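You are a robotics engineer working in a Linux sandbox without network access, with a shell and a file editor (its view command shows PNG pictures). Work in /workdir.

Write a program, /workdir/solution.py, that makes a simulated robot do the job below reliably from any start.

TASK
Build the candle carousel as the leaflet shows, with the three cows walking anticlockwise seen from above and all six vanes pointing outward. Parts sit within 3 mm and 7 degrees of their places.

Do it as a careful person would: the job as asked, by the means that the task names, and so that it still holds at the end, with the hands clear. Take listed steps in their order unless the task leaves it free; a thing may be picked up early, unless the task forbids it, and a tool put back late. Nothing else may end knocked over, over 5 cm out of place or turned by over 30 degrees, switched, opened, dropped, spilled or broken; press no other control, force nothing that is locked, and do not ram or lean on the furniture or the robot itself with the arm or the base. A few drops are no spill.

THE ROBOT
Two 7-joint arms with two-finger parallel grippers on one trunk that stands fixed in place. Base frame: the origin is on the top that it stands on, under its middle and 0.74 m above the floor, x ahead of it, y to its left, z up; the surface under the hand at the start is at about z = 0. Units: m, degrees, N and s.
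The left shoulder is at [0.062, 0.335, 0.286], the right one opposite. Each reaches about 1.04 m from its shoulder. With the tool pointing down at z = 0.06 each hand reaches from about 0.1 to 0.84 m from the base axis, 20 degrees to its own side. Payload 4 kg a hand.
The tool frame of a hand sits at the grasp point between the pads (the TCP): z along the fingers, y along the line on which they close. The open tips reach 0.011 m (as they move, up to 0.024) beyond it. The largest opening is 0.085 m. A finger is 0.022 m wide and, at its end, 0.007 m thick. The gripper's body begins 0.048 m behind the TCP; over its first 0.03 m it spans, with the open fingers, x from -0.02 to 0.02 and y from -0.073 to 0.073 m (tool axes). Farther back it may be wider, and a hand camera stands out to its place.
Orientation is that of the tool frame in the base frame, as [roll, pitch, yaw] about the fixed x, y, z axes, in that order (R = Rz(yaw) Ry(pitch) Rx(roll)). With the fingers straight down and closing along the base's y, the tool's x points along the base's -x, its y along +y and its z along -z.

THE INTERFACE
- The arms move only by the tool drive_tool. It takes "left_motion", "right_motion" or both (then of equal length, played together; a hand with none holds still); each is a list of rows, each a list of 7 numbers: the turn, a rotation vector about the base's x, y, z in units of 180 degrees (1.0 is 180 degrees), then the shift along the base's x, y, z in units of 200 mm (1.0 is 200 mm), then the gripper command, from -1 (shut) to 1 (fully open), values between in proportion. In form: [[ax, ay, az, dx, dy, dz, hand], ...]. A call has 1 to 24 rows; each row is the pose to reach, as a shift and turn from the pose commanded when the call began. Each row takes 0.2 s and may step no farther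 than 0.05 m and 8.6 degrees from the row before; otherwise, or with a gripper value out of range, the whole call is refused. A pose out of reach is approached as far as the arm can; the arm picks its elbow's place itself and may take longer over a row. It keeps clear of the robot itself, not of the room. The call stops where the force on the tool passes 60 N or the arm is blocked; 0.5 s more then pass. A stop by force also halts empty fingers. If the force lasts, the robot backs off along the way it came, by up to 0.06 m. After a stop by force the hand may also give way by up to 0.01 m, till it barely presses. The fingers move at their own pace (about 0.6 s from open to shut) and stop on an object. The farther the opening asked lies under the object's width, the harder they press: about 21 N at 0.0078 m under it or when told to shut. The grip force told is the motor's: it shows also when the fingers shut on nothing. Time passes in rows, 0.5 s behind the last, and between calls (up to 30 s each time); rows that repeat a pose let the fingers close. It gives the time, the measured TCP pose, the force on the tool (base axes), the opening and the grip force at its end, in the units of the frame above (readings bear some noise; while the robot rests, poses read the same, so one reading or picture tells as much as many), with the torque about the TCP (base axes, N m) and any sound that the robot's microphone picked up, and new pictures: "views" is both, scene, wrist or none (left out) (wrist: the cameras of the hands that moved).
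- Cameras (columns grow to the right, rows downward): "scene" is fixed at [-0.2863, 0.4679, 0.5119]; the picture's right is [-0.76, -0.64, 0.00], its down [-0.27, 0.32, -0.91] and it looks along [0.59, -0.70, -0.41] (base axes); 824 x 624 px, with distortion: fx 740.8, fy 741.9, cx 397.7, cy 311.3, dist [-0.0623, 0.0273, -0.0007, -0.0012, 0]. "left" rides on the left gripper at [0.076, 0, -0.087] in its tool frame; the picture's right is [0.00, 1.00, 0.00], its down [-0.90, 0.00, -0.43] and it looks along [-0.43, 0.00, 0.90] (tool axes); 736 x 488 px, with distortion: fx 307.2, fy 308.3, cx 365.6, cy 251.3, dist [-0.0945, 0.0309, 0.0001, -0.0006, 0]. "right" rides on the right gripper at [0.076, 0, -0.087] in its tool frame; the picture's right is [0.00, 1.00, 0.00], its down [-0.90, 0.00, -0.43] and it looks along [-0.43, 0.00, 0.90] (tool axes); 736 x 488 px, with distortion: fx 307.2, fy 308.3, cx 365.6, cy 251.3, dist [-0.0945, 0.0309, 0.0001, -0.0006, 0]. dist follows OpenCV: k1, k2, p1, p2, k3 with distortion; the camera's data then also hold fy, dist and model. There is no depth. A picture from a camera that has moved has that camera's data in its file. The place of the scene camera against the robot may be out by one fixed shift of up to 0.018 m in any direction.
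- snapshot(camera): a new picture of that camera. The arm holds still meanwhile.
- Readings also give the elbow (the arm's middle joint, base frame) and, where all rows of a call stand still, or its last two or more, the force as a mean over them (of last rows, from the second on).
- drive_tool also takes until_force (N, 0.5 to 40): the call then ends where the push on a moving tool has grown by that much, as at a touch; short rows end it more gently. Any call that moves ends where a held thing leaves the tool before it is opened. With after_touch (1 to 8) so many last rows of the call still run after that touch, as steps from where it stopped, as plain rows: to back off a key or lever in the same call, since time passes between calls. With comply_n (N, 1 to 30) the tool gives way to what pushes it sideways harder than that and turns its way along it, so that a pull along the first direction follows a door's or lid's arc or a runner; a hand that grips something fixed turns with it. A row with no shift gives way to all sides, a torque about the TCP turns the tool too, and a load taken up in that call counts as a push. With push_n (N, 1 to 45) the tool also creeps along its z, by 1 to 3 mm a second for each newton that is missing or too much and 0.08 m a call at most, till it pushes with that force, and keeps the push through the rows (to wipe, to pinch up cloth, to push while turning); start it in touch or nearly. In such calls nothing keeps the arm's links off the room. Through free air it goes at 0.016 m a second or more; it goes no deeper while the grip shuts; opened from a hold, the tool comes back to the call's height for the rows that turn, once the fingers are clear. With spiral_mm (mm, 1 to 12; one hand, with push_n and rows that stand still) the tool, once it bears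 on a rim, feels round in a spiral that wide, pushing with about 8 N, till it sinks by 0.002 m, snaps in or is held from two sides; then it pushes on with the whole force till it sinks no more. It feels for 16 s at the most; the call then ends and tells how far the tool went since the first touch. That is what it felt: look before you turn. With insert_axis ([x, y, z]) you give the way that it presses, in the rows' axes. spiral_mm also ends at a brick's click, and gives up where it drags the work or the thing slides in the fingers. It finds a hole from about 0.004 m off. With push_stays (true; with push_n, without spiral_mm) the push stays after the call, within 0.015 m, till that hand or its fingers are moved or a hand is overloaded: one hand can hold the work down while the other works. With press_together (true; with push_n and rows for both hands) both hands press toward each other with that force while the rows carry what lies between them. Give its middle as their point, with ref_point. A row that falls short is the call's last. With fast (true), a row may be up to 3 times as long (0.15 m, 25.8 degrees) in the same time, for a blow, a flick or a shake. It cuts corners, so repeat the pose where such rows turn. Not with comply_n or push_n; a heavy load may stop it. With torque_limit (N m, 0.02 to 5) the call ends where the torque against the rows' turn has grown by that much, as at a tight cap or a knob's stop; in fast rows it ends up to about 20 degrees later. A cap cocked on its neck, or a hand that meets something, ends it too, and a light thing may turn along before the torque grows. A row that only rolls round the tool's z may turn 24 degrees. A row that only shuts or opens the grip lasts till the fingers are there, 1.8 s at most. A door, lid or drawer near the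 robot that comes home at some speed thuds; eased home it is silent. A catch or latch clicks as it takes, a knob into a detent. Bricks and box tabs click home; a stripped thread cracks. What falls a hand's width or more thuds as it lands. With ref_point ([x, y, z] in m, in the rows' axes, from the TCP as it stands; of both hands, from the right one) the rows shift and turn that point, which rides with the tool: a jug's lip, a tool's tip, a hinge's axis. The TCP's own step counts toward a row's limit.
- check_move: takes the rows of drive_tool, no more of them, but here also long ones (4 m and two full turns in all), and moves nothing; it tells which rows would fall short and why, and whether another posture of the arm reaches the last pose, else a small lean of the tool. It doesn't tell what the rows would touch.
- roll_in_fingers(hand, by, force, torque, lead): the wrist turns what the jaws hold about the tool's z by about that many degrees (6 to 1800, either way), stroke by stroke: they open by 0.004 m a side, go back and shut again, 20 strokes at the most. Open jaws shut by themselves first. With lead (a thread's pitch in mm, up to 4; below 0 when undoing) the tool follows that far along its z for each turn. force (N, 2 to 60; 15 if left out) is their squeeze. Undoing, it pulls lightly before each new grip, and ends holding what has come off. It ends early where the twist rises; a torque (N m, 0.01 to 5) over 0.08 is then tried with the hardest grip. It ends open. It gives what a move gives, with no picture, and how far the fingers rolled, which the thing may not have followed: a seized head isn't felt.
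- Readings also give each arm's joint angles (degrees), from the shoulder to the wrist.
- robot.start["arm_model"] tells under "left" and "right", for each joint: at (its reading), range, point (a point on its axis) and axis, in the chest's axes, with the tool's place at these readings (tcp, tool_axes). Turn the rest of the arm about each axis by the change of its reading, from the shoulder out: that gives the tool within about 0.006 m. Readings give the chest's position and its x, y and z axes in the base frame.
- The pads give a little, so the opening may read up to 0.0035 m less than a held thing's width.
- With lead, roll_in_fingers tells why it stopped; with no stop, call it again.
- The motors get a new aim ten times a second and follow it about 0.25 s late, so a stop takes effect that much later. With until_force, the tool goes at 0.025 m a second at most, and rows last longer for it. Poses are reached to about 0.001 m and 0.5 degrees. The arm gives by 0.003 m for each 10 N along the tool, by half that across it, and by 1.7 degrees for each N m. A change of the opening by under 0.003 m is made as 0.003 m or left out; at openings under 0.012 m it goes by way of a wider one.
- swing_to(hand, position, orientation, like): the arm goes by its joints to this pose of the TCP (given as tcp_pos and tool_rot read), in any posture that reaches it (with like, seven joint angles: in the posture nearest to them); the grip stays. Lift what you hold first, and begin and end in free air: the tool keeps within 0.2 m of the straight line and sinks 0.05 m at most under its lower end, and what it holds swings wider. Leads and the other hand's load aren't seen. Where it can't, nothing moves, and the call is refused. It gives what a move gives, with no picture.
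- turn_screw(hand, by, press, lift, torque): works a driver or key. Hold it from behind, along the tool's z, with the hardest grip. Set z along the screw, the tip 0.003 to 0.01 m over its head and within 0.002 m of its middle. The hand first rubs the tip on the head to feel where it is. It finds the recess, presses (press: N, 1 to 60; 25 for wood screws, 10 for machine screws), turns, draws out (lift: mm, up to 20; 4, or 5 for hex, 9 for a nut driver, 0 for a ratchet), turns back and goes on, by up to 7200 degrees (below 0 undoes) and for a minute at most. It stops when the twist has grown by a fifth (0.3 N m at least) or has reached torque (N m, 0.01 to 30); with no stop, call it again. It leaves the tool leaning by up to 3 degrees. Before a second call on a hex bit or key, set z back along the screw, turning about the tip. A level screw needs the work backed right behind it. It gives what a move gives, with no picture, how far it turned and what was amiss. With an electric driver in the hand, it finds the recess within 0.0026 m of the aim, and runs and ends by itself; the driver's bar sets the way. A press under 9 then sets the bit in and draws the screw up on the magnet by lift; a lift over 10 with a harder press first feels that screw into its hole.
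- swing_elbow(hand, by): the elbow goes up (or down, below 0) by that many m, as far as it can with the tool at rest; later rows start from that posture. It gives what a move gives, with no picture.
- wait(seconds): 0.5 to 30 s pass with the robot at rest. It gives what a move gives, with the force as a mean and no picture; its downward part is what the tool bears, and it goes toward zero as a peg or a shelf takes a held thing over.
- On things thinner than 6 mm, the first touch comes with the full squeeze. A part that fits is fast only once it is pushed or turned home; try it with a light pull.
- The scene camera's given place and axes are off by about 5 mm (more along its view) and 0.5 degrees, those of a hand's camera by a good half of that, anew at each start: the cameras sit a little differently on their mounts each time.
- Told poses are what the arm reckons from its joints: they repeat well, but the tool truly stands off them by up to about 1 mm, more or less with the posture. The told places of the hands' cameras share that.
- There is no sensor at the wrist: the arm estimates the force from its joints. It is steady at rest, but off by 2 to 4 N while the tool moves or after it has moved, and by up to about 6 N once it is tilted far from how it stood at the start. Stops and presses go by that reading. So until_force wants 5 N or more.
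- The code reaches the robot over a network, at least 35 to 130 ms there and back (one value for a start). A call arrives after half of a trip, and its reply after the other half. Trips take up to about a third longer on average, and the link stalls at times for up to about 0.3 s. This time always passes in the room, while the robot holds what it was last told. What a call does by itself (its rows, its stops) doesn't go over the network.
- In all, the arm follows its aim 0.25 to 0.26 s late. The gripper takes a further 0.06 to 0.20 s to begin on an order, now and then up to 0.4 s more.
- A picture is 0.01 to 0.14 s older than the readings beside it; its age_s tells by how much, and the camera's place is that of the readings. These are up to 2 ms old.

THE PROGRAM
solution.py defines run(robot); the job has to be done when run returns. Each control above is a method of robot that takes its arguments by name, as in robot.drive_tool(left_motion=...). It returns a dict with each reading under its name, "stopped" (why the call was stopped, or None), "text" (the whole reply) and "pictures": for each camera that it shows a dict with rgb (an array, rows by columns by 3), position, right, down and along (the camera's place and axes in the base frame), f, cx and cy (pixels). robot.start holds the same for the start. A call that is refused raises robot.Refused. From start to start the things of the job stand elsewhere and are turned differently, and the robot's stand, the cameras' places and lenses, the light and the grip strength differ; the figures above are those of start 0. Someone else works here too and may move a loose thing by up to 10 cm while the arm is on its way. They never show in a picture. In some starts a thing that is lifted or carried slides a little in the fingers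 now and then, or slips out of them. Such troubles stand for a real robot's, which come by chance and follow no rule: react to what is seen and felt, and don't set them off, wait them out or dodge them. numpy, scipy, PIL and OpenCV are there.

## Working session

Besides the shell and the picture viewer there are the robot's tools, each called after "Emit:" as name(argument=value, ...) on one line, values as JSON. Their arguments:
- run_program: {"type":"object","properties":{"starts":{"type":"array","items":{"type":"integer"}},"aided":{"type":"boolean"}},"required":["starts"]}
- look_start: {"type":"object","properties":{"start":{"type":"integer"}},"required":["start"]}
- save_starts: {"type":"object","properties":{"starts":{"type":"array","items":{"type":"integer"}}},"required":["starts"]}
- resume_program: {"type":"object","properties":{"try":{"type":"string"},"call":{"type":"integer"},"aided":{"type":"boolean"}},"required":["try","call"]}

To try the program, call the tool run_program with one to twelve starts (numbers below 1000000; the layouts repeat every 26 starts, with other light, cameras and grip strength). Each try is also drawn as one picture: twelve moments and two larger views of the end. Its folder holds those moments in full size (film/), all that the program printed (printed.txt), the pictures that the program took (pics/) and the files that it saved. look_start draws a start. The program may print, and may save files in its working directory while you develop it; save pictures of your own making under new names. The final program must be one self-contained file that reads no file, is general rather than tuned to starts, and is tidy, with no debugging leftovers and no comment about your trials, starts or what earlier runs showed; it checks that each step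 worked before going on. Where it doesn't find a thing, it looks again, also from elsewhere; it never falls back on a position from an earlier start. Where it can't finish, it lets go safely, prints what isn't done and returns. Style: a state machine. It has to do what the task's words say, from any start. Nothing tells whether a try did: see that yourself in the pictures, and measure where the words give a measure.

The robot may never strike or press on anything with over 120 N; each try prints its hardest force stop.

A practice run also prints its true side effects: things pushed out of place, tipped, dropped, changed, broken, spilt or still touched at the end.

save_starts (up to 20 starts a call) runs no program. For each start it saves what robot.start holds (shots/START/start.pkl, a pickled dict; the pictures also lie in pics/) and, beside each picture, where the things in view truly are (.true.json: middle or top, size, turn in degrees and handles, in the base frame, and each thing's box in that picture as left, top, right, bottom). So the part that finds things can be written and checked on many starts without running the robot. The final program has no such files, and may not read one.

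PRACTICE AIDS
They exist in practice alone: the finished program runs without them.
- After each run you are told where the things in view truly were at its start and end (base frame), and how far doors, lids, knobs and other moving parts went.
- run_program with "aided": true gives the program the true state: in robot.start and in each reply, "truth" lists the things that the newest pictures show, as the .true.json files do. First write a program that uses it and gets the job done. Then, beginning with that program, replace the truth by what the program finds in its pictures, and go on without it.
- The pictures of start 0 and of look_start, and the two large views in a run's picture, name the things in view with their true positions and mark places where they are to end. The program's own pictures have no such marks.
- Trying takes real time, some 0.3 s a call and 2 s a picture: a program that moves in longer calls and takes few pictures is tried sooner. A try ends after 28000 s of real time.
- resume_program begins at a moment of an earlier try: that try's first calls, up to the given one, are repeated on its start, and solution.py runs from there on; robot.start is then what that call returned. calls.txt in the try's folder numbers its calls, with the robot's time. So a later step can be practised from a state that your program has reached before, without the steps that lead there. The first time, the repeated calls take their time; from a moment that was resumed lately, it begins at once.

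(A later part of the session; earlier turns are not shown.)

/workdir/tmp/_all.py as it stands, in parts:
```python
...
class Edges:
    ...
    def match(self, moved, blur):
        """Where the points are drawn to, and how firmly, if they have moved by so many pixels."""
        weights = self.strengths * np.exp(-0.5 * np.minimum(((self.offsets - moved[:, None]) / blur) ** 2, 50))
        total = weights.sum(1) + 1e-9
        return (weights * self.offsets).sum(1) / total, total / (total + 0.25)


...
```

View /workdir/tmp/wicks.png

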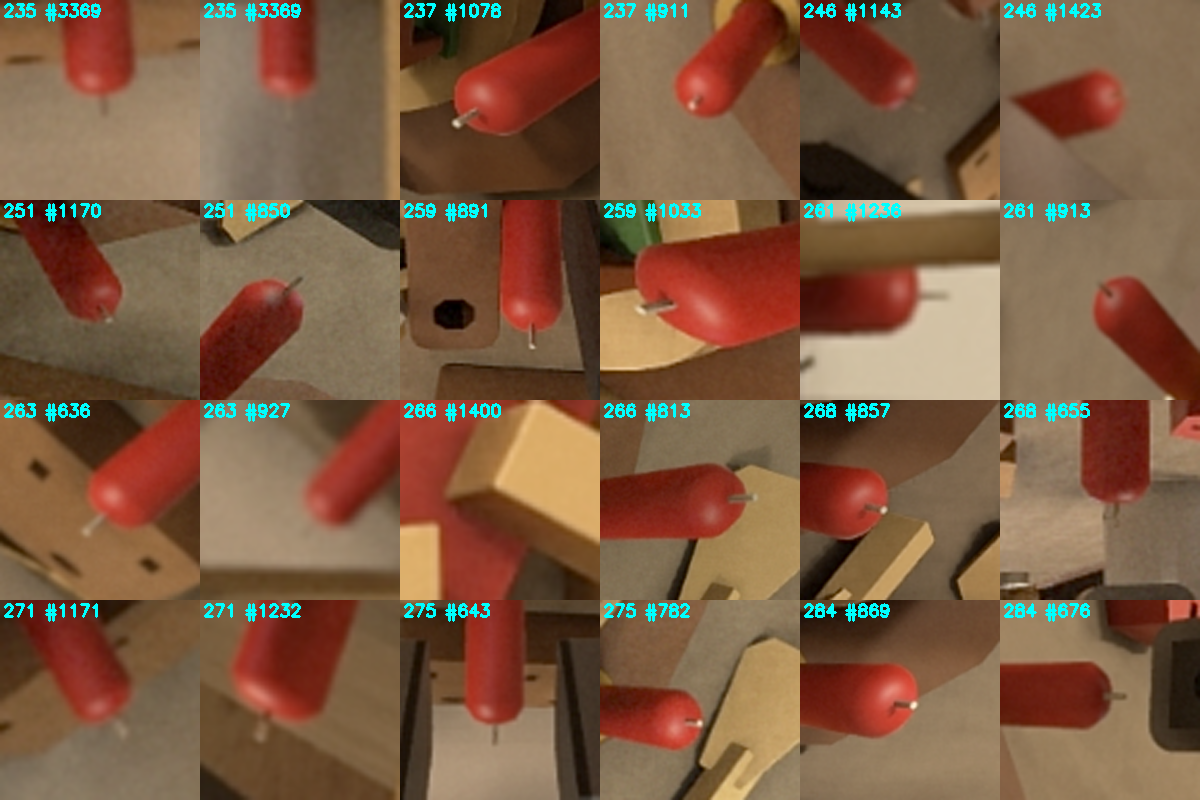

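```bash
cd /workdir && cat src/m_build.py
```

```text
# ------------------------------------------------------------------ the job, as a state machine

MOST_TROUBLES, MOST_PICKS, MOST_IDLE_SURVEYS = 40, 70, 8
UNSEEN = block((0, -1, 0), (0.6, 1, 0.18))
UNSEEN_LEAFLETS = block((0, -1, 0), (0.1, 1, 0.33)).at(shift(0.45 * X) @ turn(Y, 35))
# Where the cameras stand to see the whole work top: x, y, the heading they look toward, and their lean from straight down.
OUTLOOKS = {"left": [(0.31, 0.2, 15, 15), (0.3, 0, 10, 15), (0.33, 0.04, 90, 20), (0.2, 0.06, 90, 20), (0.29, 0.18, 180, 24), (0.3, 0.03, 180, 25)],
            "right": [(0.3, -0.31, 15, 15), (0.28, -0.12, -15, 15), (0.33, -0.2, -90, 25), (0.21, -0.18, -90, 20), (0.28, -0.08, 180, 24),
                      (0.3, -0.28, 180, 24)]}
ENTERED = 3.5 * MM
PECKS = [0 * X] * 2 + [radius * MM * level(degrees + 60 * radius) for radius in (0.7, 1.3) for degrees in (0, 180, 90, 270)]


class Builder:
    """Each state does one step, checks it and returns the next state."""

    def __init__(self, robot):
        self.link, self.scene = Link(robot), Scene()
        self.hands = left, right = [Hand(self.link, side, self.scene) for side in ("left", "right")]
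        left.other, right.other = right, left
        self.planner, self.random = Planner(self.scene, self.hands), np.random.default_rng(0)
        self.plan, self.to_build, self.surveyed = None, True, False
        self.troubles = self.picks = self.passes = self.setbacks = self.idle_surveys = 0

    @property
    def holder(self):
        return next((hand for hand in self.hands if hand.part), None)

    def run(self, state):
        while state:
            try:
                state = state()
            except Trouble as trouble:
                print(f"Setback: {trouble}.")
                self.troubles += 1
                state = self.recover if self.troubles < MOST_TROUBLES else self.give_up

    # ---- states

    def survey(self):
        """Look over the whole work top, from other places after every setback."""
        scene = self.scene
        if scene.things:
            self.park_both()
        views = self.look_around(OUTLOOKS)
        if not scene.things:
            scene.find_room(views)
        back, middle = scene.of(LEAFLET)[0].place[:2, 3]
        views += self.look_around({"right": [(back - 0.05, scene.wall + 0.12, 180, 5), (back - 0.12, scene.wall + 0.14, 90, 0)],
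                                   "left": [(back - 0.05, 0.2, 180, 5), (back - 0.04, middle, 180, 5)]})
        scene.take_stock(views)
        self.surveyed, self.idle_surveys = True, self.idle_surveys + 1
        if scene.missing() and self.troubles < 2:
            raise Trouble(f"a {scene.missing()[0].name} was not found")
        return self.choose

    def choose(self):
        if not self.scene.open_seats():
            return self.finish if self.surveyed else self.survey
        if self.picks >= MOST_PICKS or self.idle_surveys > MOST_IDLE_SURVEYS:
            return self.give_up
        self.plan = self.planner.next_move()
        if not self.plan:
            self.planner.tried.clear()
            raise Trouble(f"no {self.scene.open_seats()[0].kind.name} can be reached")
        self.picks, self.passes, self.setbacks, self.idle_surveys, self.surveyed = self.picks + 1, 0, 0, 0, False
        return self.drag if isinstance(self.plan, Drag) else self.pick

    def drag(self):
        """Draw a part out of a tight place."""
        _, hand, part, tool, posture, way, pressed = self.plan
        middle = part.middle
        if self.approach(hand, posture, 0, part, inverse(part.place) @ tool):
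            tool, press = shift((part.middle - middle) * [1, 1, pressed]) @ tool, {}
            self.planner.dragged.append(tool)
            hand.reach(tool @ shift(-STAND_OFF * Z))
            hand.reach(shift(4 * MM * Z) @ tool)
            if pressed:
                press["push_n"] = max(6 - float(hand.read("wrist_force") @ tool[:3, 2]), 1)
            hand.lower((12 if pressed else 4) * MM, 1.1 * MM)
            hand.slide(shift(way) @ hand.aim, 0.004, until_force=12, **press)
            hand.aim = hand.tool
            part.place = shift(way * norm((hand.tool - tool)[:2, 3]) / norm(way)) @ part.place
            hand.back_off()
            self.sight(hand, part, 20, 6 * MM)
        return self.choose

    def pick(self):
        _, hand, part, grasp, posture, self.to_build = self.plan
        if not self.approach(hand, posture, grasp.openings[0], part, grasp.tools[0]):
            return self.choose
        if not np.isfinite(grasp.strain(part.place, self.scene.solids(part).grown(-MM), 80)[0]):
            return self.choose
        tool = part.place @ grasp.tools[0]
        self.planner.tried.append(tool)
        hand.reach(tool @ shift(-STAND_OFF * Z))
        hand.reach(tool)
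        hand.shut(grasp)
        hand.hold(part, grasp)
        hand.leave(Z, 0.03)
        return self.examine

    def examine(self):
        """See how the part sits in the fingers, and choose what to do with it."""
        hand = self.holder
        self.measure(hand.part, [hand])
        if self.to_build and self.setbacks < 3:
            self.plan = self.planner.fitting(hand, hand.part, hand.grasp, True)
            if self.plan:
                return self.carry
            self.plan = self.planner.passing(hand) if self.passes < 4 else None
            if self.plan:
                return self.pass_on
        return self.lay_down

    def pass_on(self):
        """Give the part to the other hand, which takes it in a better way."""
        giver, (_, grasp, giving, taking) = self.holder, self.plan
        taker, part = giver.other, giver.part
        self.passes += 1
        if giver.route(giving, giver.surroundings()) is None:
            taker.park()
        giver.go(giving)
        taker.bring(taking, grasp.openings[0])
        self.check_hold([giver, taker])
        taker.reach(part.place @ grasp.tools[0] @ shift(-0.03 * Z))
        self.check_hold([taker, giver])
        taker.reach(part.place @ grasp.tools[0])
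        taker.shut(grasp)
        taker.hold(part, grasp)
        giver.let_go()
        giver.back_off()
        return self.examine

    def carry(self):
        """Bring the part over its seat, and the other hand's camera beside it."""
        hand, (_, seat, same, grasp, posture) = self.holder, self.plan
        hand.grasp = grasp
        hand.make_room()
        hand.go(posture)
        hand.other.set_fingers(0.02)
        hand.other.go(self.planner.lookout(hand, seat))
        self.check_hold([hand, hand.other], seat)
        if not np.isfinite(hand.grasp.strain(self.scene.goal(seat) @ same, self.scene.solids(hand.part).grown(-MM))[0]):
            raise Trouble(f"the {hand.part.kind.name} cannot be built in as it is held")
        hand.reach(shift(2 * HOVER * Z) @ self.scene.mouths(seat)[0] @ same @ hand.grasp.tools[0])
        return self.insert

    def insert(self):
        hand, seat = self.holder, self.plan.seat
        for gate in range(len(self.scene.mouths(seat))):
            if not any(self.enter(gate, aside) for aside in PECKS):
                raise Trouble(f"the {hand.part.kind.name} does not go in")
        return self.square_up if seat.kind in (COW, VANE) else self.release

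    def square_up(self):
        """Turn the platter or the hub back to how the leaflet shows it, by the part that has just gone in."""
        hand, rotor = self.holder, self.scene.parent(self.plan.seat)
        while abs(self.scene.spun(rotor)) > 2:
            before, back = rotor.place, about(rotor.place[:3, 3], turn(Z, -np.clip(self.scene.spun(rotor), -5, 5)))
            standing_still = self.scene.others(hand.part, rotor, *self.scene.riders(rotor))
            beside = join([hand.other.solids().grown(4 * MM)] + [thing.solids() for thing in standing_still])
            if (clearance(hand_solids(hand.grasp.openings[0]), back @ hand.aim, beside)[0] < MM
                    or hand.follow(hand.joints, [back @ hand.aim], hand.surroundings()) is None):
                break
            hand.reach(back @ hand.aim, MM)
            rotor.place = back @ before
            self.scene.carry_along(rotor, before)
        return self.release

    def release(self):
        hand, seat = self.holder, self.plan.seat
        part = hand.part
        hand.let_go()
        hand.back_off()
        self.measure(part, [hand, hand.other], seat)
        if not self.scene.sits(part, seat):
            raise Trouble(f"the {part.kind.name} does not sit in its place")
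        self.scene.built[seat] = part
        if part.kind is PLATTER and self.scene.of(STAND)[0].support < 0.6:  # the platter has hidden its stand till now
            self.scene.things.remove(self.scene.of(STAND)[0])
            return self.survey
        return self.choose

    def lay_down(self):
        hand = self.holder
        part, self.plan = hand.part, self.planner.resting(hand)
        if not self.plan:
            raise Trouble(f"there is no room for the {part.kind.name}")
        hand.make_room()
        hand.go(self.plan.posture)
        with contextlib.suppress(Trouble):
            self.measure(part, [hand])
        if not hand.slide(shift(6 * MM * Z) @ self.plan.place @ hand.grasp.tools[0], 0.005, until_force=6):
            hand.lower(12 * MM, 1.1 * MM)
        hand.let_go()
        hand.back_off()
        if self.setbacks:
            return self.survey
        self.sight(hand, part, 10, 3 * MM)
        return self.choose

    def recover(self):
        """Get both hands clear, then go on with the part that is still held or look at everything afresh."""
        self.setbacks += 1
        for hand in sorted(self.hands, key=lambda hand: hand is self.holder):
            hand.aim = hand.tool
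            if hand.part:
                hand.grip_again()
            if hand.part and self.setbacks > 5:
                hand.put_down()
            if not hand.part and hand.opening == 0:
                hand.set_fingers(hand.width + 0.01)
            if clearance(hand.hand(), hand.tool, hand.surroundings())[0] < 0.012:
                hand.leave(Z if hand.part or self.setbacks % 2 == 0 else -hand.tool[:3, 2], 0.03)
        if self.holder:
            return self.examine if self.setbacks < 4 else self.lay_down
        return self.survey

    def finish(self):
        self.park_both()
        print("The carousel is built.")

    def give_up(self):
        for hand in self.hands:
            with contextlib.suppress(Trouble):
                hand.aim = hand.tool
                if hand.part:
                    hand.put_down()
                hand.set_fingers(hand.width + 0.01)
                hand.back_off()
                hand.park()
        missing = collections.Counter(seat.kind.name for seat in itertools.chain(*STEPS) if seat not in self.scene.built)
        print("Not built in:", ", ".join(f"{count} x {name}" for name, count in missing.items()) or "nothing, but the last check failed")

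    # ---- what the states share

    def park_both(self):
        self.hands[1].make_room()
        self.hands[1].park()

    def look_around(self, outlooks):
        views, unseen = [], UNSEEN if self.scene.things else UNSEEN + UNSEEN_LEAFLETS
        for side, spots in outlooks.items():
            hand = next(hand for hand in self.hands if hand.side == side)
            hand.other.park(unseen)
            spots = spots + self.random.uniform(-1, 1, (len(spots), 4)) * [0.03, 0.03, 20, 4] * min(self.troubles, 1)
            tools = [shift((x, y, 0.35)) @ frame(-Z, -level(toward)) @ turn(Y, -lean) @ turn(Z, 90) @ inverse(CAMERA) for x, y, toward, lean in spots]
            world = hand.surroundings() + unseen
            tools = [tool for tool in tools if clearance(hand_solids(OPEN), tool, world)[0] > 0.005]
            while tools:
                options = [(costs[0] + 0.3 * np.abs(q[0] - hand.joints).max(), k, q[0])
                           for k, (q, costs) in enumerate(hand.postures(tool, world) for tool in tools) if len(q)]
                found = cheapest(options, len(options), lambda option: hand.route(option[2], world))
                if not found:
                    break
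                del tools[found[1]]
                hand.bring(found[2], OPEN, unseen)
                views.append(hand.look())
        return views

    def approach(self, hand, posture, opening, part, tool):
        """Bring a hand over a part and tell whether that lies as the plan had it."""
        hand.make_room()
        hand.bring(posture, opening)
        before = part.place
        self.sight(hand, part, 3, 1.5 * MM)
        distance, angle = difference(before @ tool, part.place @ tool)
        return distance < 5 * MM and angle < 10

    def sight(self, hand, part, degrees, metres):
        """Find a part that lies near its believed place, and make sure that it is not the other way round or on another face."""
        views, others, best = [hand.look()], self.scene.others(part), None

        def better(place, margin):
            found = Thing(part.kind, place)
            track([found], [close_by(found, others, degrees, metres)], views, others)
            return found if merit(found) > merit(best) + margin else best

        for twin in (np.eye(4), *part.kind.twins):
            best = better((best or part).place @ twin, 0.15)
        if part.kind in (COW, VANE) and best.support < 0.7:
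            rolled = recognise(part.kind, anyhow(part.kind, part.middle, 0.01), views, others, 6000)
            best = better(rolled.place, 0.1) if rolled else best
        if best.support < (0.35 if part.kind is CANDLE and best.cover > 0.6 else 0.5) or best.cover < -0.1:
            self.scene.things.remove(part)
            raise Trouble(f"the {part.kind.name} is not where it was expected")
        part.place = best.place
        if part.kind is CANDLE:
            find_tip(part, views, others)

    def measure(self, part, hands, seat=None, afresh=True):
        """Fit a part, and what it is to go onto, to the pictures of these hands. Unless it is done afresh,
        nothing has touched them since the last time."""
        scene, views = self.scene, [hand.look() for hand in hands]
        carriers = [scene.parent(seat), *(scene.of(PLATTER) if seat.kind is CROSSBAR else [])] if seat else []
        things = [part, *carriers]
        trial = self.fitted(things, views, scene.others(*things), afresh)
        if seat and carriers[-1].kind is not BASE:
            trial = self.second_opinion(things, trial, views, afresh)
        if min(found.support for found in trial) < 0.45:
            raise Trouble(f"the {part.kind.name} cannot be made out")
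        for thing, found in zip(things, trial):
            before, thing.place, thing.support, thing.cover = thing.place, found.place, found.support, found.cover
            scene.carry_along(thing, before, *carriers)
        if self.holder:
            self.holder.hold(part, self.holder.grasp)

    def fitted(self, things, views, others, afresh):
        """Copies of a part and its carriers as the views show them; a held part that fits badly is sought farther off."""
        holder, (part, *carriers), options = self.holder, things, []
        play = {COW: (1, 1, 5), VANE: (1, 1, 5), HUB: (0.3, 0.3, 0.2)}.get(part.kind, (1, 1, 0.2))
        for doubt in (1, 4) if afresh else (0.25, 1, 4):
            trial = [Thing(thing.kind, thing.place) for thing in things]
            beliefs = [holder.belief(doubt * (1 + afresh * self.setbacks)) if holder else Belief(part.place, 4, 1.5 * MM)]
            beliefs += [Belief(thing.place, (0.2, 0.2, 1) if thing.kind is BASE else play, min(doubt, 1) * MM) for thing in carriers]
            if doubt < 1:
                fit(trial, beliefs, views, others, ROUGH[1:], views[1:])
            else:
                track(trial, beliefs, views, others, views[1:])
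            options.append((min(thing.support for thing in trial) - 0.02 * doubt, trial))
            if options[-1][0] > 0.58 or not holder:
                break
        return max(options, key=lambda option: option[0])[1]

    def second_opinion(self, things, trial, views, afresh):
        """The platter or the hub, which is the last of these things, may be too hidden by its cows or vanes to be found by itself.
        If it fits badly or strays from its seat, it is sought together with them."""
        *rest, rotor = things
        whole, others = self.scene.laden(rotor), self.scene.others(*things, *self.scene.riders(rotor, (COW, VANE)))
        seated = whole.place

        def trust(found):
            return found[-1].support - 0.1 * max(difference(found[-1].place, seated)[0] / MM - 2, 0)

        if trust(trial) > 0.8:
            return trial
        track([whole], [Belief(seated, (3, 3, 8), MM)], views, others + trial[:-1], views[1:])
        return max(trial, self.fitted([*rest, whole], views, others, afresh), key=trust)

    def check_hold(self, hands, seat=None):
        """Measure the held part. If it has shifted far in the fingers, the plan for it no longer stands."""
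        hand, before = self.holder, self.holder.grasp.tools[0]
        self.measure(hand.part, hands, seat)
        distance, angle = difference(before, hand.grasp.tools[0])
        if distance > 12 * MM or angle > 15:
            raise Trouble(f"the {hand.part.kind.name} has shifted in the fingers")

    def line_up(self, gate, aside):
        """Steer the held part to just over a mouth. Each move scatters a little, so the aim is the mean of what the looks ask for."""
        hand, (_, seat, same, _, _), looks = self.holder, self.plan, 0
        for attempt in range(6):
            self.measure(hand.part, [hand, hand.other], seat, not attempt)
            wanted, place = shift(HOVER * Z + aside) @ self.scene.mouths(seat)[gate], hand.part.place @ inverse(same)
            miss = apply(wanted, seat.corners) - apply(place, seat.corners)
            off = norm(miss[:, :2]).max()
            if attempt and off < (0.3 + 0.05 * attempt) * MM and abs(miss[0, 2]) < 2 * MM and difference(wanted, place)[1] < 1.2 or attempt == 5:
                return
            looks = looks + 1 if off < MM and abs(miss[0, 2]) < 2 * MM else 1
            hand.hop(between(hand.aim, wanted @ inverse(place) @ hand.aim, 1 / looks))

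    def enter(self, gate, aside):
        """One attempt to lower the held part into a mouth; if it stops on the rim or well short of home, it is lifted again."""
        hand, (_, seat, same, _, _) = self.holder, self.plan
        self.line_up(gate, aside)
        mouths, start = self.scene.mouths(seat), hand.aim

        def depth():
            return mouths[gate][2, 3] - (hand.part.place @ inverse(same))[2, 3]

        hand.lower(ENTERED + MM - depth(), 1.1 * MM)
        if depth() >= ENTERED:
            if gate < len(mouths) - 1:
                return True
            hand.lower(seat.depth + 4 * MM - depth(), 1.8 * MM)
            if depth() < seat.depth - 2 * MM:
                hand.lower(seat.depth + 3 * MM - depth(), 3.2 * MM)
            if depth() > seat.depth - 4.5 * MM:
                hand.slide(shift(MM * Z) @ hand.aim)
                return True
        hand.slide(start, 3 * MM)
        return False


def run(robot):
    builder = Builder(robot)
    builder.run(builder.survey)
```

```bash
cd /workdir && cat src/i_scene.py; wc -l runs/028_start235/log.txt
```

```text
# ------------------------------------------------------------------ the leaflet's steps, and what is known of the work top

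class Seat:
    """Where a part belongs on the part that carries it, how far it slides in to get there, and the
    outermost point of it that has to meet a hole or a peg."""

    def __init__(self, kind, parent, offset, depth, corner):
        self.kind, self.parent, self.offset, self.depth = kind, parent, offset, depth * MM
        self.corners = MM * np.array(corner) * [[1, 1, 1], [-1, -1, 1]]


PLATTER_HEIGHT, HUB_HEIGHT, PLATTER_TURN = 23.6, 130, 30
STEPS = ([Seat(PLATTER, BASE, upright(PLATTER_HEIGHT * MM * Z, PLATTER_TURN), 12, (0, 0, -16))],
         [Seat(COW, PLATTER, turn(Z, a) @ upright(MM * np.array([SLOT_RADIUS, 0, PLATTER_TOP]), 90), 9, (7, 0, -9)) for a in (0, 120, 240)],
         [Seat(PILLAR, BASE, shift(MM * np.array([r, 0, BASE_TOP])), 11, (0, 0, -11)) for r in (SOCKET_RADIUS, -SOCKET_RADIUS)],
         [Seat(CANDLE, BASE, shift(MM * np.array([0, r, BASE_TOP])), 12, (0, 0, -12)) for r in (SOCKET_RADIUS, -SOCKET_RADIUS)],
         [Seat(CROSSBAR, BASE, shift((BASE_TOP + PILLAR_SHOULDER) * MM * Z), 11, (SOCKET_RADIUS, 0, 0))],
         [Seat(HUB, PLATTER, upright(HUB_HEIGHT * MM * Z, -PLATTER_TURN), 12, (0, 0, 0))],
         [Seat(VANE, HUB, turn(Z, a) @ shift(MM * np.array([VANE_RADIUS, 0, HUB_TOP])), 8.6, (3, 3, -8.6)) for a in range(0, 360, 60)])
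PARTS = {step[0].kind: len(step) for step in STEPS}
SEARCH_ORDER = (BASE, RACK, CANDLE_TRAY, PILLAR_TRAY, PLATTER, PILLAR, HUB, CANDLE, CROSSBAR, FRAME, STAND, COW, VANE)
SITE = disc(0.081, (BASE_TOP + 1) * MM, 0.2)


def same_places(kind):
    """The turns of a part after which it sits in its seat just as well."""
    count = {PLATTER: 6}.get(kind, kind.symmetry or 12)
    middle = {PILLAR: PILLAR_SHOULDER / 2, CROSSBAR: 6}.get(kind)
    flips = [np.eye(4)] + ([about(middle * MM * Z, turn(X, 180))] if middle else [])
    return [turn(Z, 360 * k / count) @ flip for flip in flips for k in range(count)]


class Scene:
    def __init__(self):
        self.things, self.built, self.wall = [], {}, -0.44

    def of(self, kind):
        return [thing for thing in self.things if thing.kind is kind]

    def others(self, *without):
        return [thing for thing in self.things if thing not in without]

    def loose(self):
        return [thing for thing in self.things if thing.kind in PARTS and thing not in self.built.values()]

    def open_seats(self):
        """The empty seats of the first step that is not done."""
        return next(filter(None, ([seat for seat in step if seat not in self.built] for step in STEPS)), [])

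    def built_ahead(self):
        """The filled seats of the last step that has any, if an earlier step is not done."""
        later = STEPS[[step[0].kind for step in STEPS].index(self.open_seats()[0].kind) + 1:]
        return next(filter(None, ([seat for seat in step if seat in self.built] for step in reversed(later))), [])

    def parent(self, seat):
        return self.of(seat.parent)[0]

    def goal(self, seat):
        return self.parent(seat).place @ seat.offset

    def mouths(self, seat):
        """The places on its way in at which a part meets a hole or a peg. The crossbar first meets the spindle."""
        goal = self.goal(seat)
        spindle = [pose(goal[:3, :3], apply(self.of(PLATTER)[0].place, SPINDLE_TOP * MM * Z))] if seat.kind is CROSSBAR else []
        return spindle + [goal @ shift(seat.depth * Z)]

    def sits(self, part, seat):
        """Whether a part is home in a seat, within the play that it has there. Those that can spin may be turned anyhow."""
        goal, spins = self.goal(seat), part.kind in (PLATTER, HUB, PILLAR, CANDLE)
        misses = [inverse(goal) @ part.place @ inverse(same) for same in same_places(seat.kind)]
        return part.kind is seat.kind and any(
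            abs(miss[2, 3]) < 2.5 * MM and norm(miss[:3, 3]) < 4 * MM
            and (angle_between(Z, miss[:3, 2]) < 6 if spins else difference(np.eye(4), miss)[1] < 11) for miss in misses)

    def spun(self, rotor):
        """By how many degrees the platter or the hub stands turned from how the leaflet shows it."""
        on_base = inverse(self.of(BASE)[0].place) @ rotor.place
        return wrapped(heading(on_base[:, 0]) - PLATTER_TURN * (rotor.kind is PLATTER), 60)

    def riders(self, thing, kinds=PARTS):
        """The parts of these kinds that are built on a thing."""
        return [part for seat, part in self.built.items() if seat.parent is thing.kind and seat.kind in kinds]

    def laden(self, rotor):
        """The platter or the hub as one thing with its cows or vanes, stood squarely on the base's axis."""
        pieces = [(colour, apply(inverse(rotor.place) @ part.place, points))
                  for part in (rotor, *self.riders(rotor, (COW, VANE))) for colour, points in zip(part.shape.colours, part.shape.pieces)]
        base, height = self.of(BASE)[0].place, (PLATTER_HEIGHT + HUB_HEIGHT * (rotor.kind is HUB)) * MM
        return Thing(Kind(rotor.kind.name, pieces, rotor.shape.marks), base @ upright(height * Z, heading((inverse(base) @ rotor.place)[:, 0])))

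    def carousel(self, last_kind=VANE):
        """The room that the carousel will take once the parts of this kind are built in."""
        places, solids = {BASE: self.of(BASE)[0].place}, []
        for seat in itertools.chain(*STEPS):
            if last_kind not in places or seat.kind is last_kind:
                places[seat.kind] = places[seat.parent] @ seat.offset
                solids.append(seat.kind.solids.at(places[seat.kind]))
        return join(solids)

    def carry_along(self, thing, old_place, *without):
        """A thing has been found moved: so has all that is built on it."""
        for rider in self.riders(thing):
            if rider not in without:
                before, rider.place = rider.place, thing.place @ inverse(old_place) @ rider.place
                self.carry_along(rider, before)

    def level_round_parts(self):
        """A round part is the same however it is rolled: take it so that the fingers can close level on it as it lies."""
        for part in self.loose():
            if not part.kind.symmetry and abs(part.place[2, 2]) < 0.9:
                part.place = part.place @ turn(Z, heading(part.place[2]))

    def on_site(self):
        """The loose parts that lie where the carousel is to stand."""
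        site = SITE.at(self.of(BASE)[0].place)
        return [part for part in self.loose() if clearance(part.kind.solids, part.place, site)[0] < 0]

    def lying_on(self, part):
        lifted = [shift(height * Z) @ part.place for height in np.arange(0.006, 0.04, 0.004)]
        return [other for other in self.loose() if other is not part and other.middle[2] > part.place[2, 3] - 0.03
                and clearance(part.kind.solids, lifted, other.solids()).min() < -1.5 * MM]

    def room(self):
        """What stands round the work top: the robot's trunk, the walls, and the bounds of what has been seen."""
        back = min([thing.place[0, 3] for thing in self.of(LEAFLET)] + [0.51]) + 0.165
        return join([TRUNK, block((-1, self.wall - 0.2, 0), (1, self.wall, 2)), block((back, -1, 0), (1, 1, 2)),
                     block((-1, 0.66, 0), (1, 1, 2)), block((-1, -1, 0), (-0.32, 1, 2)), block((-1, -1, 1.05), (1, 1, 2))])

    def solids(self, *without):
        return join([TABLE, self.room()] + [thing.solids() for thing in self.others(*without)])

    def find_room(self, views):
        """Learn how the cameras see and sit, and where the fixed things stand."""
        for lens in {view.lens for view in views}:
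            lens.table_tone = table_tone([view for view in views if view.lens is lens])
        for stages in (CALIBRATION, CALIBRATION[1:]):
            marks = []
            for kind in (BASE, RACK, CANDLE_TRAY):
                marks.append(find_flat(kind, views, marks))
            calibrate(marks, views, marks, stages)
        self.wall, self.things = find_wall(views), find_leaflets(views)
        self.things.append(find_flat(PANE_RACK, views, self.things + marks[:2]))

    def missing(self):
        return [kind for kind, count in PARTS.items() if len(self.of(kind)) < count]

    def still_there(self, thing, views):
        """Whether the pictures show a thing about where it was; its place is brought up to date.
        A part that is built in may be hidden by the others, so it takes plain signs to give it up."""
        others = self.others(thing)
        if thing.kind not in PARTS:
            found = Thing(thing.kind, thing.place)
            if fit([found], [standing(thing.place, 2, 2 * MM)], views, others, ROUGH) < thing.support - 0.15 and thing.kind is not BASE:
                found = max(found, find_flat(thing.kind, views, others), key=lambda option: option.support)
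            there = found.support > 0.4
        else:
            found = recognise(thing.kind, close_by(thing, others, 2, MM), nearest_views(views, thing.middle, 8), others, 0)
            if thing in self.built.values():
                return not found or found.support > 0.5 or found.cover > -0.5
            there = found and found.support > 0.5 and (merit(found) > -0.15 or found.support > 0.6 and found.cover > -0.3)
        if there:
            before, thing.place, thing.support = thing.place, found.place, found.support
            self.carry_along(thing, before)
        return there

    def follow_carousel(self, views):
        """Find the base again if it has been moved, and see how far the platter and the hub have spun."""
        base = self.of(BASE)[0]
        if not self.still_there(base, views):
            before, found = base.place, find_flat(BASE, views, [thing for thing in self.others(base) if thing.kind not in PARTS])
            base.place = min(found.place, found.place @ turn(Z, 180), key=lambda place: difference(before, place)[1])
            self.carry_along(base, before)
        for rotor in self.riders(base, [PLATTER]) + [part for part in self.built.values() if part.kind is HUB]:
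            spinning, before = [rotor, *self.riders(rotor, (COW, VANE))], rotor.place
            find_turn(spinning, views, self.others(*spinning))
            self.carry_along(rotor, before, *spinning)

    def take_stock(self, views):
        """Keep what is still in its place, look for the rest, and note which parts are built in."""
        if self.built:
            self.follow_carousel(views)
        for thing in [thing for kind in SEARCH_ORDER for thing in self.of(kind)]:
            if not self.still_there(thing, views):
                self.things.remove(thing)
        self.built = {seat: part for seat, part in self.built.items() if part in self.things}
        kept = len(self.things)
        for kind in SEARCH_ORDER:
            while len(self.of(kind)) < PARTS.get(kind, 1):
                thing = self.find(kind, views)
                if not thing:
                    break
                self.things.append(thing)
        for k, thing in list(enumerate(self.things))[kept:]:
            if thing.kind in (COW, VANE) and merit(thing) < 0.3:
                again = recognise(thing.kind, anyhow(thing.kind, thing.middle, 0.008), nearest_views(views, thing.middle, 6), self.others(thing), 6000)
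                self.things[k] = max(thing, again, key=merit)
        for candle in self.of(CANDLE):
            find_tip(candle, nearest_views(views, candle.middle, 10), self.others(candle))
        if not self.built:
            calibrate([thing for thing in self.things if thing.support > 0.6 and thing.kind is not PANE_RACK], views, self.things, FINE[:1])
        for seat in itertools.chain(*STEPS):
            if seat not in self.built and (seat.parent is BASE or any(built.kind is seat.parent for built in self.built)):
                self.built.update((seat, part) for part in self.loose() if self.sits(part, seat))

    def find(self, kind, views):
        if kind not in PARTS:
            return find_flat(kind, views, self.things)
        lying = find_flat(kind, views, self.things) if kind is CROSSBAR else None
        loose = lying if convincing(lying) else max(lying, find_loose(kind, views, self.things), key=merit)
        options = [loose if merit(loose) > -0.3 else None]
        for seat in self.open_seats():
            if seat.kind is kind and not any(self.sits(part, seat) for part in self.of(kind)):
                options.append(self.find_in(seat, views))
        return max(options, key=lambda thing: thing.support if thing else -1)

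    def find_in(self, seat, views):
        """A part that is home in a seat or stuck on its way in, or None."""
        seated = Thing(seat.kind, self.goal(seat))
        if self.still_there(seated, views):
            return seated
        stuck = recognise(seat.kind, Belief(self.mouths(seat)[-1], 5, 5 * MM), nearest_views(views, seated.middle, 6), self.things, 1500)
        return stuck if stuck and stuck.support > 0.65 and stuck.cover > 0.1 else None
1158 runs/028_start235/log.txt
```

```bash
cd /workdir && awk '$1+0>=1150 && $1+0<=1720' runs/028_start235/log.txt | cut -c1-190 | head -150
```

```text
(no output)
```

```bash
cd /workdir && sed -n 1,3p runs/028_start235/log.txt | cut -c1-200; python3 - <<'E'
import re
n=0
for l in open('/workdir/runs/028_start235/log.txt'):
    m=re.match(r'\D*(\d+)',l)
    if l.startswith('[') or (m and not l.startswith(' ')): n=int(m.group(1)) if m else n
    if 1215<=n<=1700: print(l.rstrip()[:170])
E
```

```text
[0 0s 0r] SURVEY 
[0 0s 0r] DROPS ['platter', 'candle', 'hub']
[51 128s 366r] CHOOSE 
[1217 2102s 3385r] EXAMINE
[1218 2102s 3386r]   measure 1 hub (-0.1 0.3 -0.4 / 0.3 -0.1 -0.0) s0.94/c0.77
[1218 2102s 3387r] CARRY seat 9 cost 0.48 w54 o68 z[-0.22 -0.14 -0.97] x[-0.84 -0.48  0.26] tip[ 0.29 -0.04 14.87]
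[1231 2136s 3441r]   measure 2 hub (-0.6 -1.1 0.9 / -0.3 -0.3 -0.1) s0.90/c0.68 parent (-0.1 0.1 0.1 / 0.2 -0.0 0.0) s0.87 | off (-1.5 1.0 32.3 / -0.5 -0.2 -0.2)
[1232 2138s 3443r] INSERT
[1234 2138s 3446r]   measure 2 hub (-0.1 -0.2 0.0 / 0.1 0.1 0.1) s0.77/c0.65 parent (-0.1 0.1 -0.5 / 0.1 -0.1 0.0) s0.90 | off (0.3 0.5 20.0 / 0.0 -0.2 -0.0)
[1237 2140s 3450r]    fine 2 hub (-0.0 0.2 0.2 / -0.2 -0.2 -0.1) s0.77/c0.00 parent (0.0 0.0 -0.1 / 0.1 -0.0 0.0) s0.90 | off (0.3 0.6 16.8 / -0.4 -0.1 -0.1)
[1240 2142s 3454r]    fine 2 hub (-0.4 -0.3 -0.1 / -0.1 0.1 0.1) s0.72/c0.00 parent (0.2 0.1 -0.3 / 0.1 -0.1 0.0) s0.89 | off (0.0 0.3 16.5 / -0.1 0.5 -0.1)
[1255 2154s 3487r]   ENTER hub 0 [0. 0. 0.] IN (-0.4 0.7 1.6 / 0.0 0.5 -0.0)
[1255 2154s 3487r] RELEASE
[1259 2158s 3494r]   measure 2 hub (0.1 0.5 -0.2 / 0.1 -0.9 -0.1) s0.95/c0.78 parent (0.2 -0.3 1.2 / 0.0 0.0 0.0) s0.91 | off (-0.3 1.0 0.2 / -0.7 -0.1 -0.1)
[1259 2158s 3494r] CHOOSE
[1259 2158s 3498r] PICK left vane at [444.57 -47.15  28.81] up[-0.01 -0.06  1.  ] cost 1.22 w10 o24 z[ 0.  0. -1.] x[1. 0. 0.] tip[6.25 0.   5.75]
[1265 2172s 3509r]   sight vane (-0.4 0.3 0.0 / 0.7 0.3 -0.1) s0.81/c0.97 s0.70/c0.93 s0.69/c0.93
[1269 2178s 3515r] EXAMINE
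[1270 2178s 3516r]   measure 1 vane (0.5 -0.0 -0.1 / 3.4 -0.7 0.1) s0.76/c0.80
[1270 2178s 3517r] CARRY seat 14 cost 0.49 w10 o24 z[-0.01 -0.06 -1.  ] x[ 1.   -0.   -0.01] tip[6.03 0.31 5.37]
[1278 2191s 3536r]   measure 2 vane (0.1 0.2 1.3 / -0.6 1.3 -0.0) s0.61/c0.50 parent (0.2 -0.1 -0.3 / 0.1 -0.0 0.1) s0.94 | off (-0.3 -0.1 30.1 / -0.8 1.2 -0.3)
[1279 2193s 3538r] INSERT
[1281 2193s 3541r]   measure 2 vane (-0.7 0.4 1.7 / 0.2 1.7 -0.6) s0.59/c0.51 parent (0.1 0.3 -0.3 / 0.0 0.1 0.1) s0.92 | off (-0.5 0.4 18.7 / 0.0 1.7 -1.0) s0.59/c0.51+0
[1284 2196s 3548r]    fine 2 vane (0.2 0.1 -0.0 / 0.7 -0.5 -0.1) s0.58/c0.59 parent (-0.1 -0.4 0.4 / 0.0 -0.0 0.0) s0.90 | off (-0.0 -0.0 12.0 / 1.1 -0.4 0.3) s0.58/c0.59
[1287 2199s 3554r]    fine 2 vane (0.3 -0.5 -0.2 / -0.4 -0.9 0.5) s0.59/c0.56 parent (-0.2 0.3 -0.4 / 0.1 -0.1 -0.0) s0.89 | off (0.1 -0.4 12.6 / 0.3 -1.2 0.4) s0.59/c0.5
[1290 2202s 3560r]    fine 2 vane (0.4 0.2 -0.3 / 0.6 -1.8 0.1) s0.58/c0.00 parent (0.1 0.1 -0.1 / -0.0 0.0 -0.0) s0.90 | off (0.7 -0.3 12.7 / 0.5 -2.5 0.4) s0.59/c0.51+0
[1293 2205s 3565r]    fine 2 vane (-0.6 -0.1 0.1 / -1.0 1.3 -0.0) s0.61/c0.49 parent (0.4 0.2 -0.1 / -0.0 0.0 -0.0) s0.87 | off (-0.1 -0.1 12.1 / -1.0 1.2 0.0) s0.61/c0.4
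[1296 2208s 3570r]    fine 2 vane (-0.3 -0.4 -0.1 / -0.6 0.6 -0.1) s0.62/c0.55 parent (-0.3 -0.0 0.0 / 0.0 0.0 0.0) s0.89 | off (-0.6 0.3 12.1 / -0.9 1.3 -0.0) s0.62/c0.5
[1308 2218s 3593r]   ENTER vane 0 [0. 0. 0.] IN (-0.0 -0.1 2.9 / -1.0 1.3 0.1)
[1308 2218s 3593r] SQUARE_UP
[1313 2225s 3611r] RELEASE
[1317 2228s 3617r]   measure 2 vane (1.6 0.3 0.8 / 0.9 7.1 -0.8) s0.65/c0.52 parent (0.1 0.2 0.2 / 1.8 -0.8 -0.6) s0.89 | off (0.3 0.4 4.0 / -0.1 6.5 -0.5)
[1317 2228s 3617r] TROUBLE the vane does not sit in its place
[1317 2228s 3617r] RECOVER
[1317 2228s 3617r] SURVEY
[1380 2368s 3751r] CHOOSE
[1380 2368s 3773r] PICK right vane at [ 445.28 -110.26   26.55] up[ 0.   -0.03  1.  ] cost 1.70 w10 o24 z[ 0.  0. -1.] x[1. 0. 0.] tip[6.25 0.   5.75]
[1386 2411s 3806r]   sight vane (-2.1 2.7 0.3 / 1.4 -0.2 -0.3) s0.83/c0.95 s0.74/c0.91 s0.74/c0.91
[1390 2417s 3813r] EXAMINE
[1391 2417s 3814r]   measure 1 vane (-0.1 0.4 1.0 / -2.0 -0.1 -0.3) s0.80/c0.79
[1391 2417s 3814r] CARRY seat 10 cost 0.61 w10 o24 z[ 0.    0.03 -1.  ] x[1. 0. 0.] tip[ 6.23 -0.77  4.54]
[1400 2438s 3845r]   measure 2 vane (-1.1 0.7 -0.2 / 0.2 0.3 -0.2) s0.86/c0.64 parent (0.2 0.3 -2.0 / -0.1 0.2 -0.1) s0.88 | off (-1.0 1.0 30.0 / 0.3 0.2 -0.3)
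[1401 2439s 3847r] INSERT
[1403 2439s 3849r]   measure 2 vane (-0.0 0.1 -0.0 / 0.1 -0.2 0.0) s0.84/c0.71 parent (-0.0 0.1 0.0 / -0.0 0.1 0.1) s0.86 | off (0.3 0.2 16.8 / 0.2 -0.2 -0.1)
[1406 2442s 3854r]    fine 2 vane (-0.3 -0.1 0.1 / 0.2 0.3 -0.1) s0.84/c0.00 parent (0.0 -0.1 -0.1 / 0.0 0.1 -0.0) s0.84 | off (0.3 0.2 12.6 / 0.3 -0.1 -0.1)
[1420 2453s 3879r]   ENTER vane 0 [0. 0. 0.] IN (-0.8 -0.7 -0.4 / 0.0 0.4 -0.1)
[1420 2453s 3879r] SQUARE_UP
[1421 2454s 3882r] RELEASE
[1425 2457s 3888r]   measure 2 vane (1.4 0.2 0.4 / 0.2 4.1 -1.0) s0.83/c0.59 parent (-0.4 0.3 -0.0 / 0.2 1.4 -1.3) s0.89 | off (0.3 -0.0 0.6 / -0.1 3.3 0.3)
[1425 2457s 3888r] CHOOSE
[1425 2457s 3911r] PICK left vane at [ 119.71 -157.27   10.  ] up[ 0.06 -0.97  0.25] cost 6.79 w2 o16 z[0.26 0.85 0.45] x[-0.97  0.23  0.12] tip[53.45 -5.12  7.48]
[1432 2498s 3942r]   sight vane (0.5 0.9 -0.8 / 0.6 -1.4 -1.5) s0.85/c0.91 s0.50/c0.41 s0.62/c0.59
[1436 2505s 3948r] EXAMINE
[1437 2505s 3949r]   measure 1 vane (-0.8 -0.9 0.4 / 0.3 -0.2 0.1) s0.83/c0.92
[1437 2505s 3955r] PASS_ON cost 4.57 w10 o24 z[ 0.  0. -1.] x[-1.  0.  0.] tip[6.25 0.   3.25]
[1445 2528s 3983r]   measure 2 vane (0.5 0.8 0.7 / -0.4 0.6 -0.8) s0.75/c0.41
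[1448 2531s 3989r]   measure 2 vane (-0.2 -0.3 0.8 / 0.4 -0.5 0.7) s0.73/c0.41
[1452 2538s 3998r] EXAMINE
[1453 2538s 3999r]   measure 1 vane (1.0 -0.6 -3.2 / 0.7 0.7 -0.0) s0.77/c0.56
[1453 2538s 3999r] CARRY seat 12 cost 0.44 w10 o24 z[ 0.01 -0.01 -1.  ] x[-1.    0.   -0.01] tip[5.77 1.33 6.73]
[1463 2559s 4029r]   measure 2 vane (1.0 -0.6 -0.8 / -0.8 -0.5 0.6) s0.79/c0.39 parent (0.3 -0.1 0.2 / 0.0 0.1 0.3) s0.94 | off (2.6 -0.7 27.4 / -1.2 -0.5 0.3)
[1464 2561s 4031r] INSERT
[1466 2561s 4034r]   measure 2 vane (0.3 0.1 0.4 / 0.1 0.1 0.0) s0.77/c0.47 parent (0.2 0.2 0.0 / 0.0 -0.1 0.0) s0.93 | off (0.8 0.0 16.6 / 0.0 0.3 -0.3)
[1469 2563s 4039r]    fine 2 vane (-0.1 -0.3 0.1 / -0.0 0.2 0.2) s0.77/c0.51 parent (0.1 -0.1 0.0 / -0.1 -0.0 -0.0) s0.93 | off (-0.7 0.0 13.0 / 0.4 -0.0 0.5) s0.77/c0.51
[1472 2566s 4045r]    fine 2 vane (1.6 -0.7 2.2 / 1.6 1.2 3.6) s0.65/c0.59 parent (-0.0 -0.0 -0.3 / -0.5 0.4 0.0) s0.70 | off (1.2 -0.7 15.5 / 0.9 0.6 4.1) s0.65/c0.59+0.
[1475 2569s 4053r]    fine 2 vane (0.1 -0.1 -0.2 / -0.3 -0.3 0.3) s0.67/c0.00 parent (0.0 0.1 -0.1 / -0.6 0.1 0.1) s0.70 | off (0.1 0.4 12.6 / -0.7 -0.3 -0.1) s0.82/c0.67
[1478 2572s 4062r]   ENTER vane 0 [0. 0. 0.] rim (0.4 0.7 12.5 / -0.7 -0.3 -0.1)
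[1480 2572s 4066r]   measure 2 vane (-0.7 0.2 0.2 / -0.6 -0.9 -2.3) s0.66/c0.62 parent (-0.1 0.1 -0.1 / -1.2 -0.7 0.2) s0.72 | off (-1.3 0.8 13.2 / -1.3 -2.6 -2.6) s0.66/
[1483 2576s 4072r]    fine 2 vane (0.2 0.3 0.3 / 0.4 0.4 0.3) s0.66/c0.00 parent (-0.0 -0.1 0.2 / -0.2 0.2 -0.0) s0.70 | off (-0.0 0.2 13.2 / 0.3 0.1 0.4) s0.79/c0.74
[1486 2579s 4080r]   ENTER vane 0 [0. 0. 0.] rim (-0.2 0.5 12.6 / 0.2 0.2 0.4)
[1488 2579s 4084r]   measure 2 vane (-1.4 -0.1 -1.8 / -1.1 -0.4 -1.6) s0.78/c0.52 parent (0.4 -0.3 1.0 / 0.2 -1.2 -0.6) s0.81 | off (-1.4 0.1 9.9 / 0.3 -0.6 -0.6) s0.65/c
[1491 2582s 4092r]    fine 2 vane (-0.2 0.1 -0.3 / -0.2 -1.0 1.1) s0.61/c0.00 parent (-0.0 -0.1 -0.8 / -0.0 0.1 0.4) s0.68 | off (-0.4 0.4 13.4 / -0.3 -1.2 0.6) s0.82/c0.
[1494 2585s 4096r]    fine 2 vane (-0.3 0.1 0.7 / -0.2 0.5 0.2) s0.60/c0.00 parent (-0.1 0.2 -0.3 / 0.0 0.2 0.0) s0.68 | off (-0.7 -0.1 13.9 / -0.5 0.2 0.4) s0.83/c0.72
[1497 2587s 4101r]    fine 2 vane (-0.2 0.1 0.3 / 0.0 0.5 -0.5) s0.69/c0.00 parent (-0.1 0.0 0.0 / -0.1 0.1 -0.1) s0.68 | off (-1.4 0.4 14.0 / -0.6 0.8 -0.0) s0.81/c0.70
[1500 2589s 4106r]    fine 2 vane (0.2 0.4 -0.0 / 0.1 -0.3 -0.2) s0.68/c0.00 parent (0.1 -0.0 0.0 / 0.1 -0.0 -0.0) s0.69 | off (-1.0 1.3 13.5 / -0.4 0.6 -0.3) s0.82/c0.77
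[1503 2592s 4111r]    fine 2 vane (-0.3 0.2 0.4 / -0.1 0.4 -0.1) s0.69/c0.00 parent (-0.1 0.1 -0.0 / 0.1 -0.1 -0.0) s0.67 | off (-1.1 0.9 13.1 / -0.2 1.0 -0.3) s0.82/c0.7
[1507 2596s 4121r]   ENTER vane 0 [0.52 0.47 0.  ] rim (-0.8 1.3 13.3 / -0.2 1.0 -0.3)
[1509 2596s 4125r]   measure 2 vane (0.3 -0.7 -1.6 / 0.3 -0.3 -0.5) s0.78/c0.53 parent (-0.0 -0.4 0.8 / -0.2 0.2 -0.2) s0.79 | off (-0.2 0.5 10.9 / -0.3 0.7 -0.7) s0.80/c
[1512 2599s 4131r]    fine 2 vane (0.2 0.8 0.4 / 2.2 -0.5 0.4) s0.65/c0.00 parent (0.2 0.2 -0.6 / 0.3 0.0 0.3) s0.66 | off (0.2 0.4 13.9 / 2.3 -0.5 0.3) s0.81/c0.70
[1515 2602s 4136r]    fine 2 vane (-0.0 0.0 -0.3 / 0.4 -0.2 0.1) s0.59/c0.00 parent (-0.1 -0.1 -0.1 / -0.4 0.2 0.1) s0.68 | off (0.3 -0.7 11.7 / 0.2 -0.5 -0.2) s0.81/c0.7
[1527 2612s 4165r]   ENTER vane 0 [-0.52 -0.47  0.  ] IN (0.5 -0.2 0.7 / 0.3 -0.3 -0.2)
[1527 2612s 4165r] SQUARE_UP
[1527 2612s 4165r] RELEASE
[1531 2615s 4172r]   measure 2 vane (-0.5 0.4 0.4 / -0.7 3.6 0.4) s0.82/c0.77 parent (0.1 -0.2 0.4 / -0.0 -0.6 -0.5) s0.84 | off (0.1 0.1 0.9 / 0.2 3.0 0.6) s0.78/c0.73+0
[1531 2615s 4172r] CHOOSE
[1531 2615s 4189r] PICK left vane at [ 202.39 -257.39    7.23] up[ 0.08 -0.96  0.27] cost 8.76 w77 o85 z[ 0.    0.97 -0.26] x[ 0.   -0.26 -0.97] tip[33.45 -0.81  3.39]
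[1539 2649s 4214r]   sight vane (1.1 -1.2 0.0 / -0.5 -0.4 -1.2) s0.82/c0.96 s0.60/c0.35 s0.55/c0.35
[1543 2656s 4220r] EXAMINE
[1544 2656s 4221r]   measure 1 vane (-0.6 -2.9 -1.0 / 0.3 -0.3 1.1) s0.83/c0.91
[1544 2656s 4227r] PASS_ON cost 6.80 w10 o16 z[ 0.  0. -1.] x[-1.  0.  0.] tip[9.25 0.   3.25]
[1552 2685s 4262r]   measure 2 vane (-1.3 0.6 1.1 / -0.2 0.1 0.1) s0.78/c0.82
[1555 2688s 4268r]   measure 2 vane (0.5 0.4 -0.1 / 0.0 -0.2 0.4) s0.78/c0.76
[1559 2695s 4275r] EXAMINE
[1560 2695s 4276r]   measure 1 vane (1.7 -1.2 -0.8 / 0.7 0.5 -0.5) s0.79/c0.59
[1560 2695s 4277r] CARRY seat 13 cost 2.79 w10 o14 z[ 0.01 -0.01 -1.  ] x[-1.   -0.01 -0.01] tip[7.39 1.43 3.95]
[1571 2723s 4312r]   measure 2 vane (0.8 0.4 -1.4 / -0.6 4.0 0.1) s0.80/c0.58 parent (-1.3 -0.1 -0.3 / 0.2 0.3 0.4) s0.93 | off (-0.7 0.4 36.8 / -0.4 4.4 -0.3)
[1571 2723s 4312r] TROUBLE the vane cannot be built in as it is held
[1571 2723s 4312r] RECOVER
[1572 2725s 4313r] EXAMINE
[1573 2725s 4315r]   measure 1 vane (-0.5 0.0 0.7 / 0.7 0.8 -0.6) s0.80/c0.83
[1573 2725s 4318r] PASS_ON cost 8.39 w2 o16 z[-0.97  0.23  0.12] x[-0.26 -0.85 -0.45] tip[55.   0.  10.2]
[1581 2750s 4345r]   measure 2 vane (-1.0 -1.0 1.0 / -3.3 -0.7 0.4) s0.70/c0.16
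[1584 2753s 4351r]   measure 2 vane (0.7 -0.5 1.6 / 2.5 -0.5 0.2) s0.76/c0.25
[1588 2760s 4357r] EXAMINE
[1589 2760s 4359r]   measure 1 vane (1.4 -1.3 -0.3 / 0.9 -0.3 -0.2) s0.76/c0.64
[1589 2760s 4362r] PASS_ON cost 4.84 w10 o16 z[ 0.  0. -1.] x[1. 0. 0.] tip[9.25 0.   3.25]
[1595 2777s 4382r]   measure 2 vane (-1.6 1.5 0.6 / 0.0 -0.2 0.4) s0.78/c0.75
[1598 2780s 4387r]   measure 2 vane (-0.4 1.9 -1.7 / -0.2 -0.3 0.3) s0.75/c0.81
[1602 2787s 4394r] EXAMINE
[1603 2787s 4395r]   measure 1 vane (-1.4 1.1 -1.6 / -0.8 1.4 -0.2) s0.85/c0.81
[1603 2787s 4395r] CARRY seat 13 cost 0.90 w10 o16 z[ 0.02  0.02 -1.  ] x[1.   0.01 0.02] tip[10.62 -1.17  5.25]
[1611 2810s 4428r]   measure 2 vane (-0.1 -0.7 -1.6 / -3.6 -1.2 0.2) s0.63/c0.09 parent (1.4 -1.1 0.1 / 1.0 -0.1 -0.0) s0.73 | off (1.4 -3.1 36.4 / -2.6 -1.2 0.4) s0.79/c
[1612 2815s 4432r] INSERT
[1614 2815s 4437r]   measure 2 vane (1.5 1.0 3.1 / 5.0 -1.2 -0.7) s0.65/c0.50 parent (0.2 -0.7 -0.3 / -0.3 0.3 -0.2) s0.56 | off (2.2 -0.0 20.1 / 4.7 -0.7 -0.6) s0.58/c0.
[1617 2820s 4447r]    fine 2 vane (-0.6 0.3 1.3 / -0.0 1.8 0.0) s0.75/c0.00 parent (-0.3 0.3 0.0 / 0.4 0.2 0.3) s0.57 | off (-1.3 0.4 13.6 / 0.5 1.7 -0.4) s0.83/c0.37+0.5
[1620 2824s 4456r]    fine 2 vane (-0.2 -0.3 -1.4 / -0.1 -0.2 0.0) s0.83/c0.26 parent (0.2 0.4 0.4 / -0.1 -0.4 0.0) s0.71 | off (-0.2 0.3 10.8 / -0.5 -0.4 0.2) s0.83/c0.3
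[1633 2837s 4484r]   ENTER vane 0 [0. 0. 0.] IN (0.5 0.8 -0.1 / -0.2 -0.3 0.1)
[1633 2837s 4484r] SQUARE_UP
[1633 2837s 4484r] RELEASE
[1637 2841s 4491r]   measure 2 vane (2.3 -1.1 2.9 / -1.9 6.9 0.3) s0.67/c0.74 parent (-0.3 -0.1 0.1 / -0.1 -1.5 -0.1) s0.57 | off (1.9 -0.3 3.3 / -2.2 5.0 0.5) s0.86/c0.6
[1637 2841s 4491r] TROUBLE the vane does not sit in its place
[1637 2841s 4491r] RECOVER
[1637 2841s 4491r] SURVEY
[1694 2975s 4616r] CHOOSE
[1694 2975s 4617r] PICK left vane at [ 325.2  -102.69  180.87] up[-0.1  -0.01  1.  ] cost 2.52 w10 o16 z[ 0.  0. -1.] x[-1.  0.  0.] tip[9.25 0.   3.25]
[1698 3008s 4640r]   sight vane (0.5 0.1 -1.0 / 0.5 -1.2 0.4) s0.81/c0.86 s0.61/c0.91 s0.60/c0.88
```

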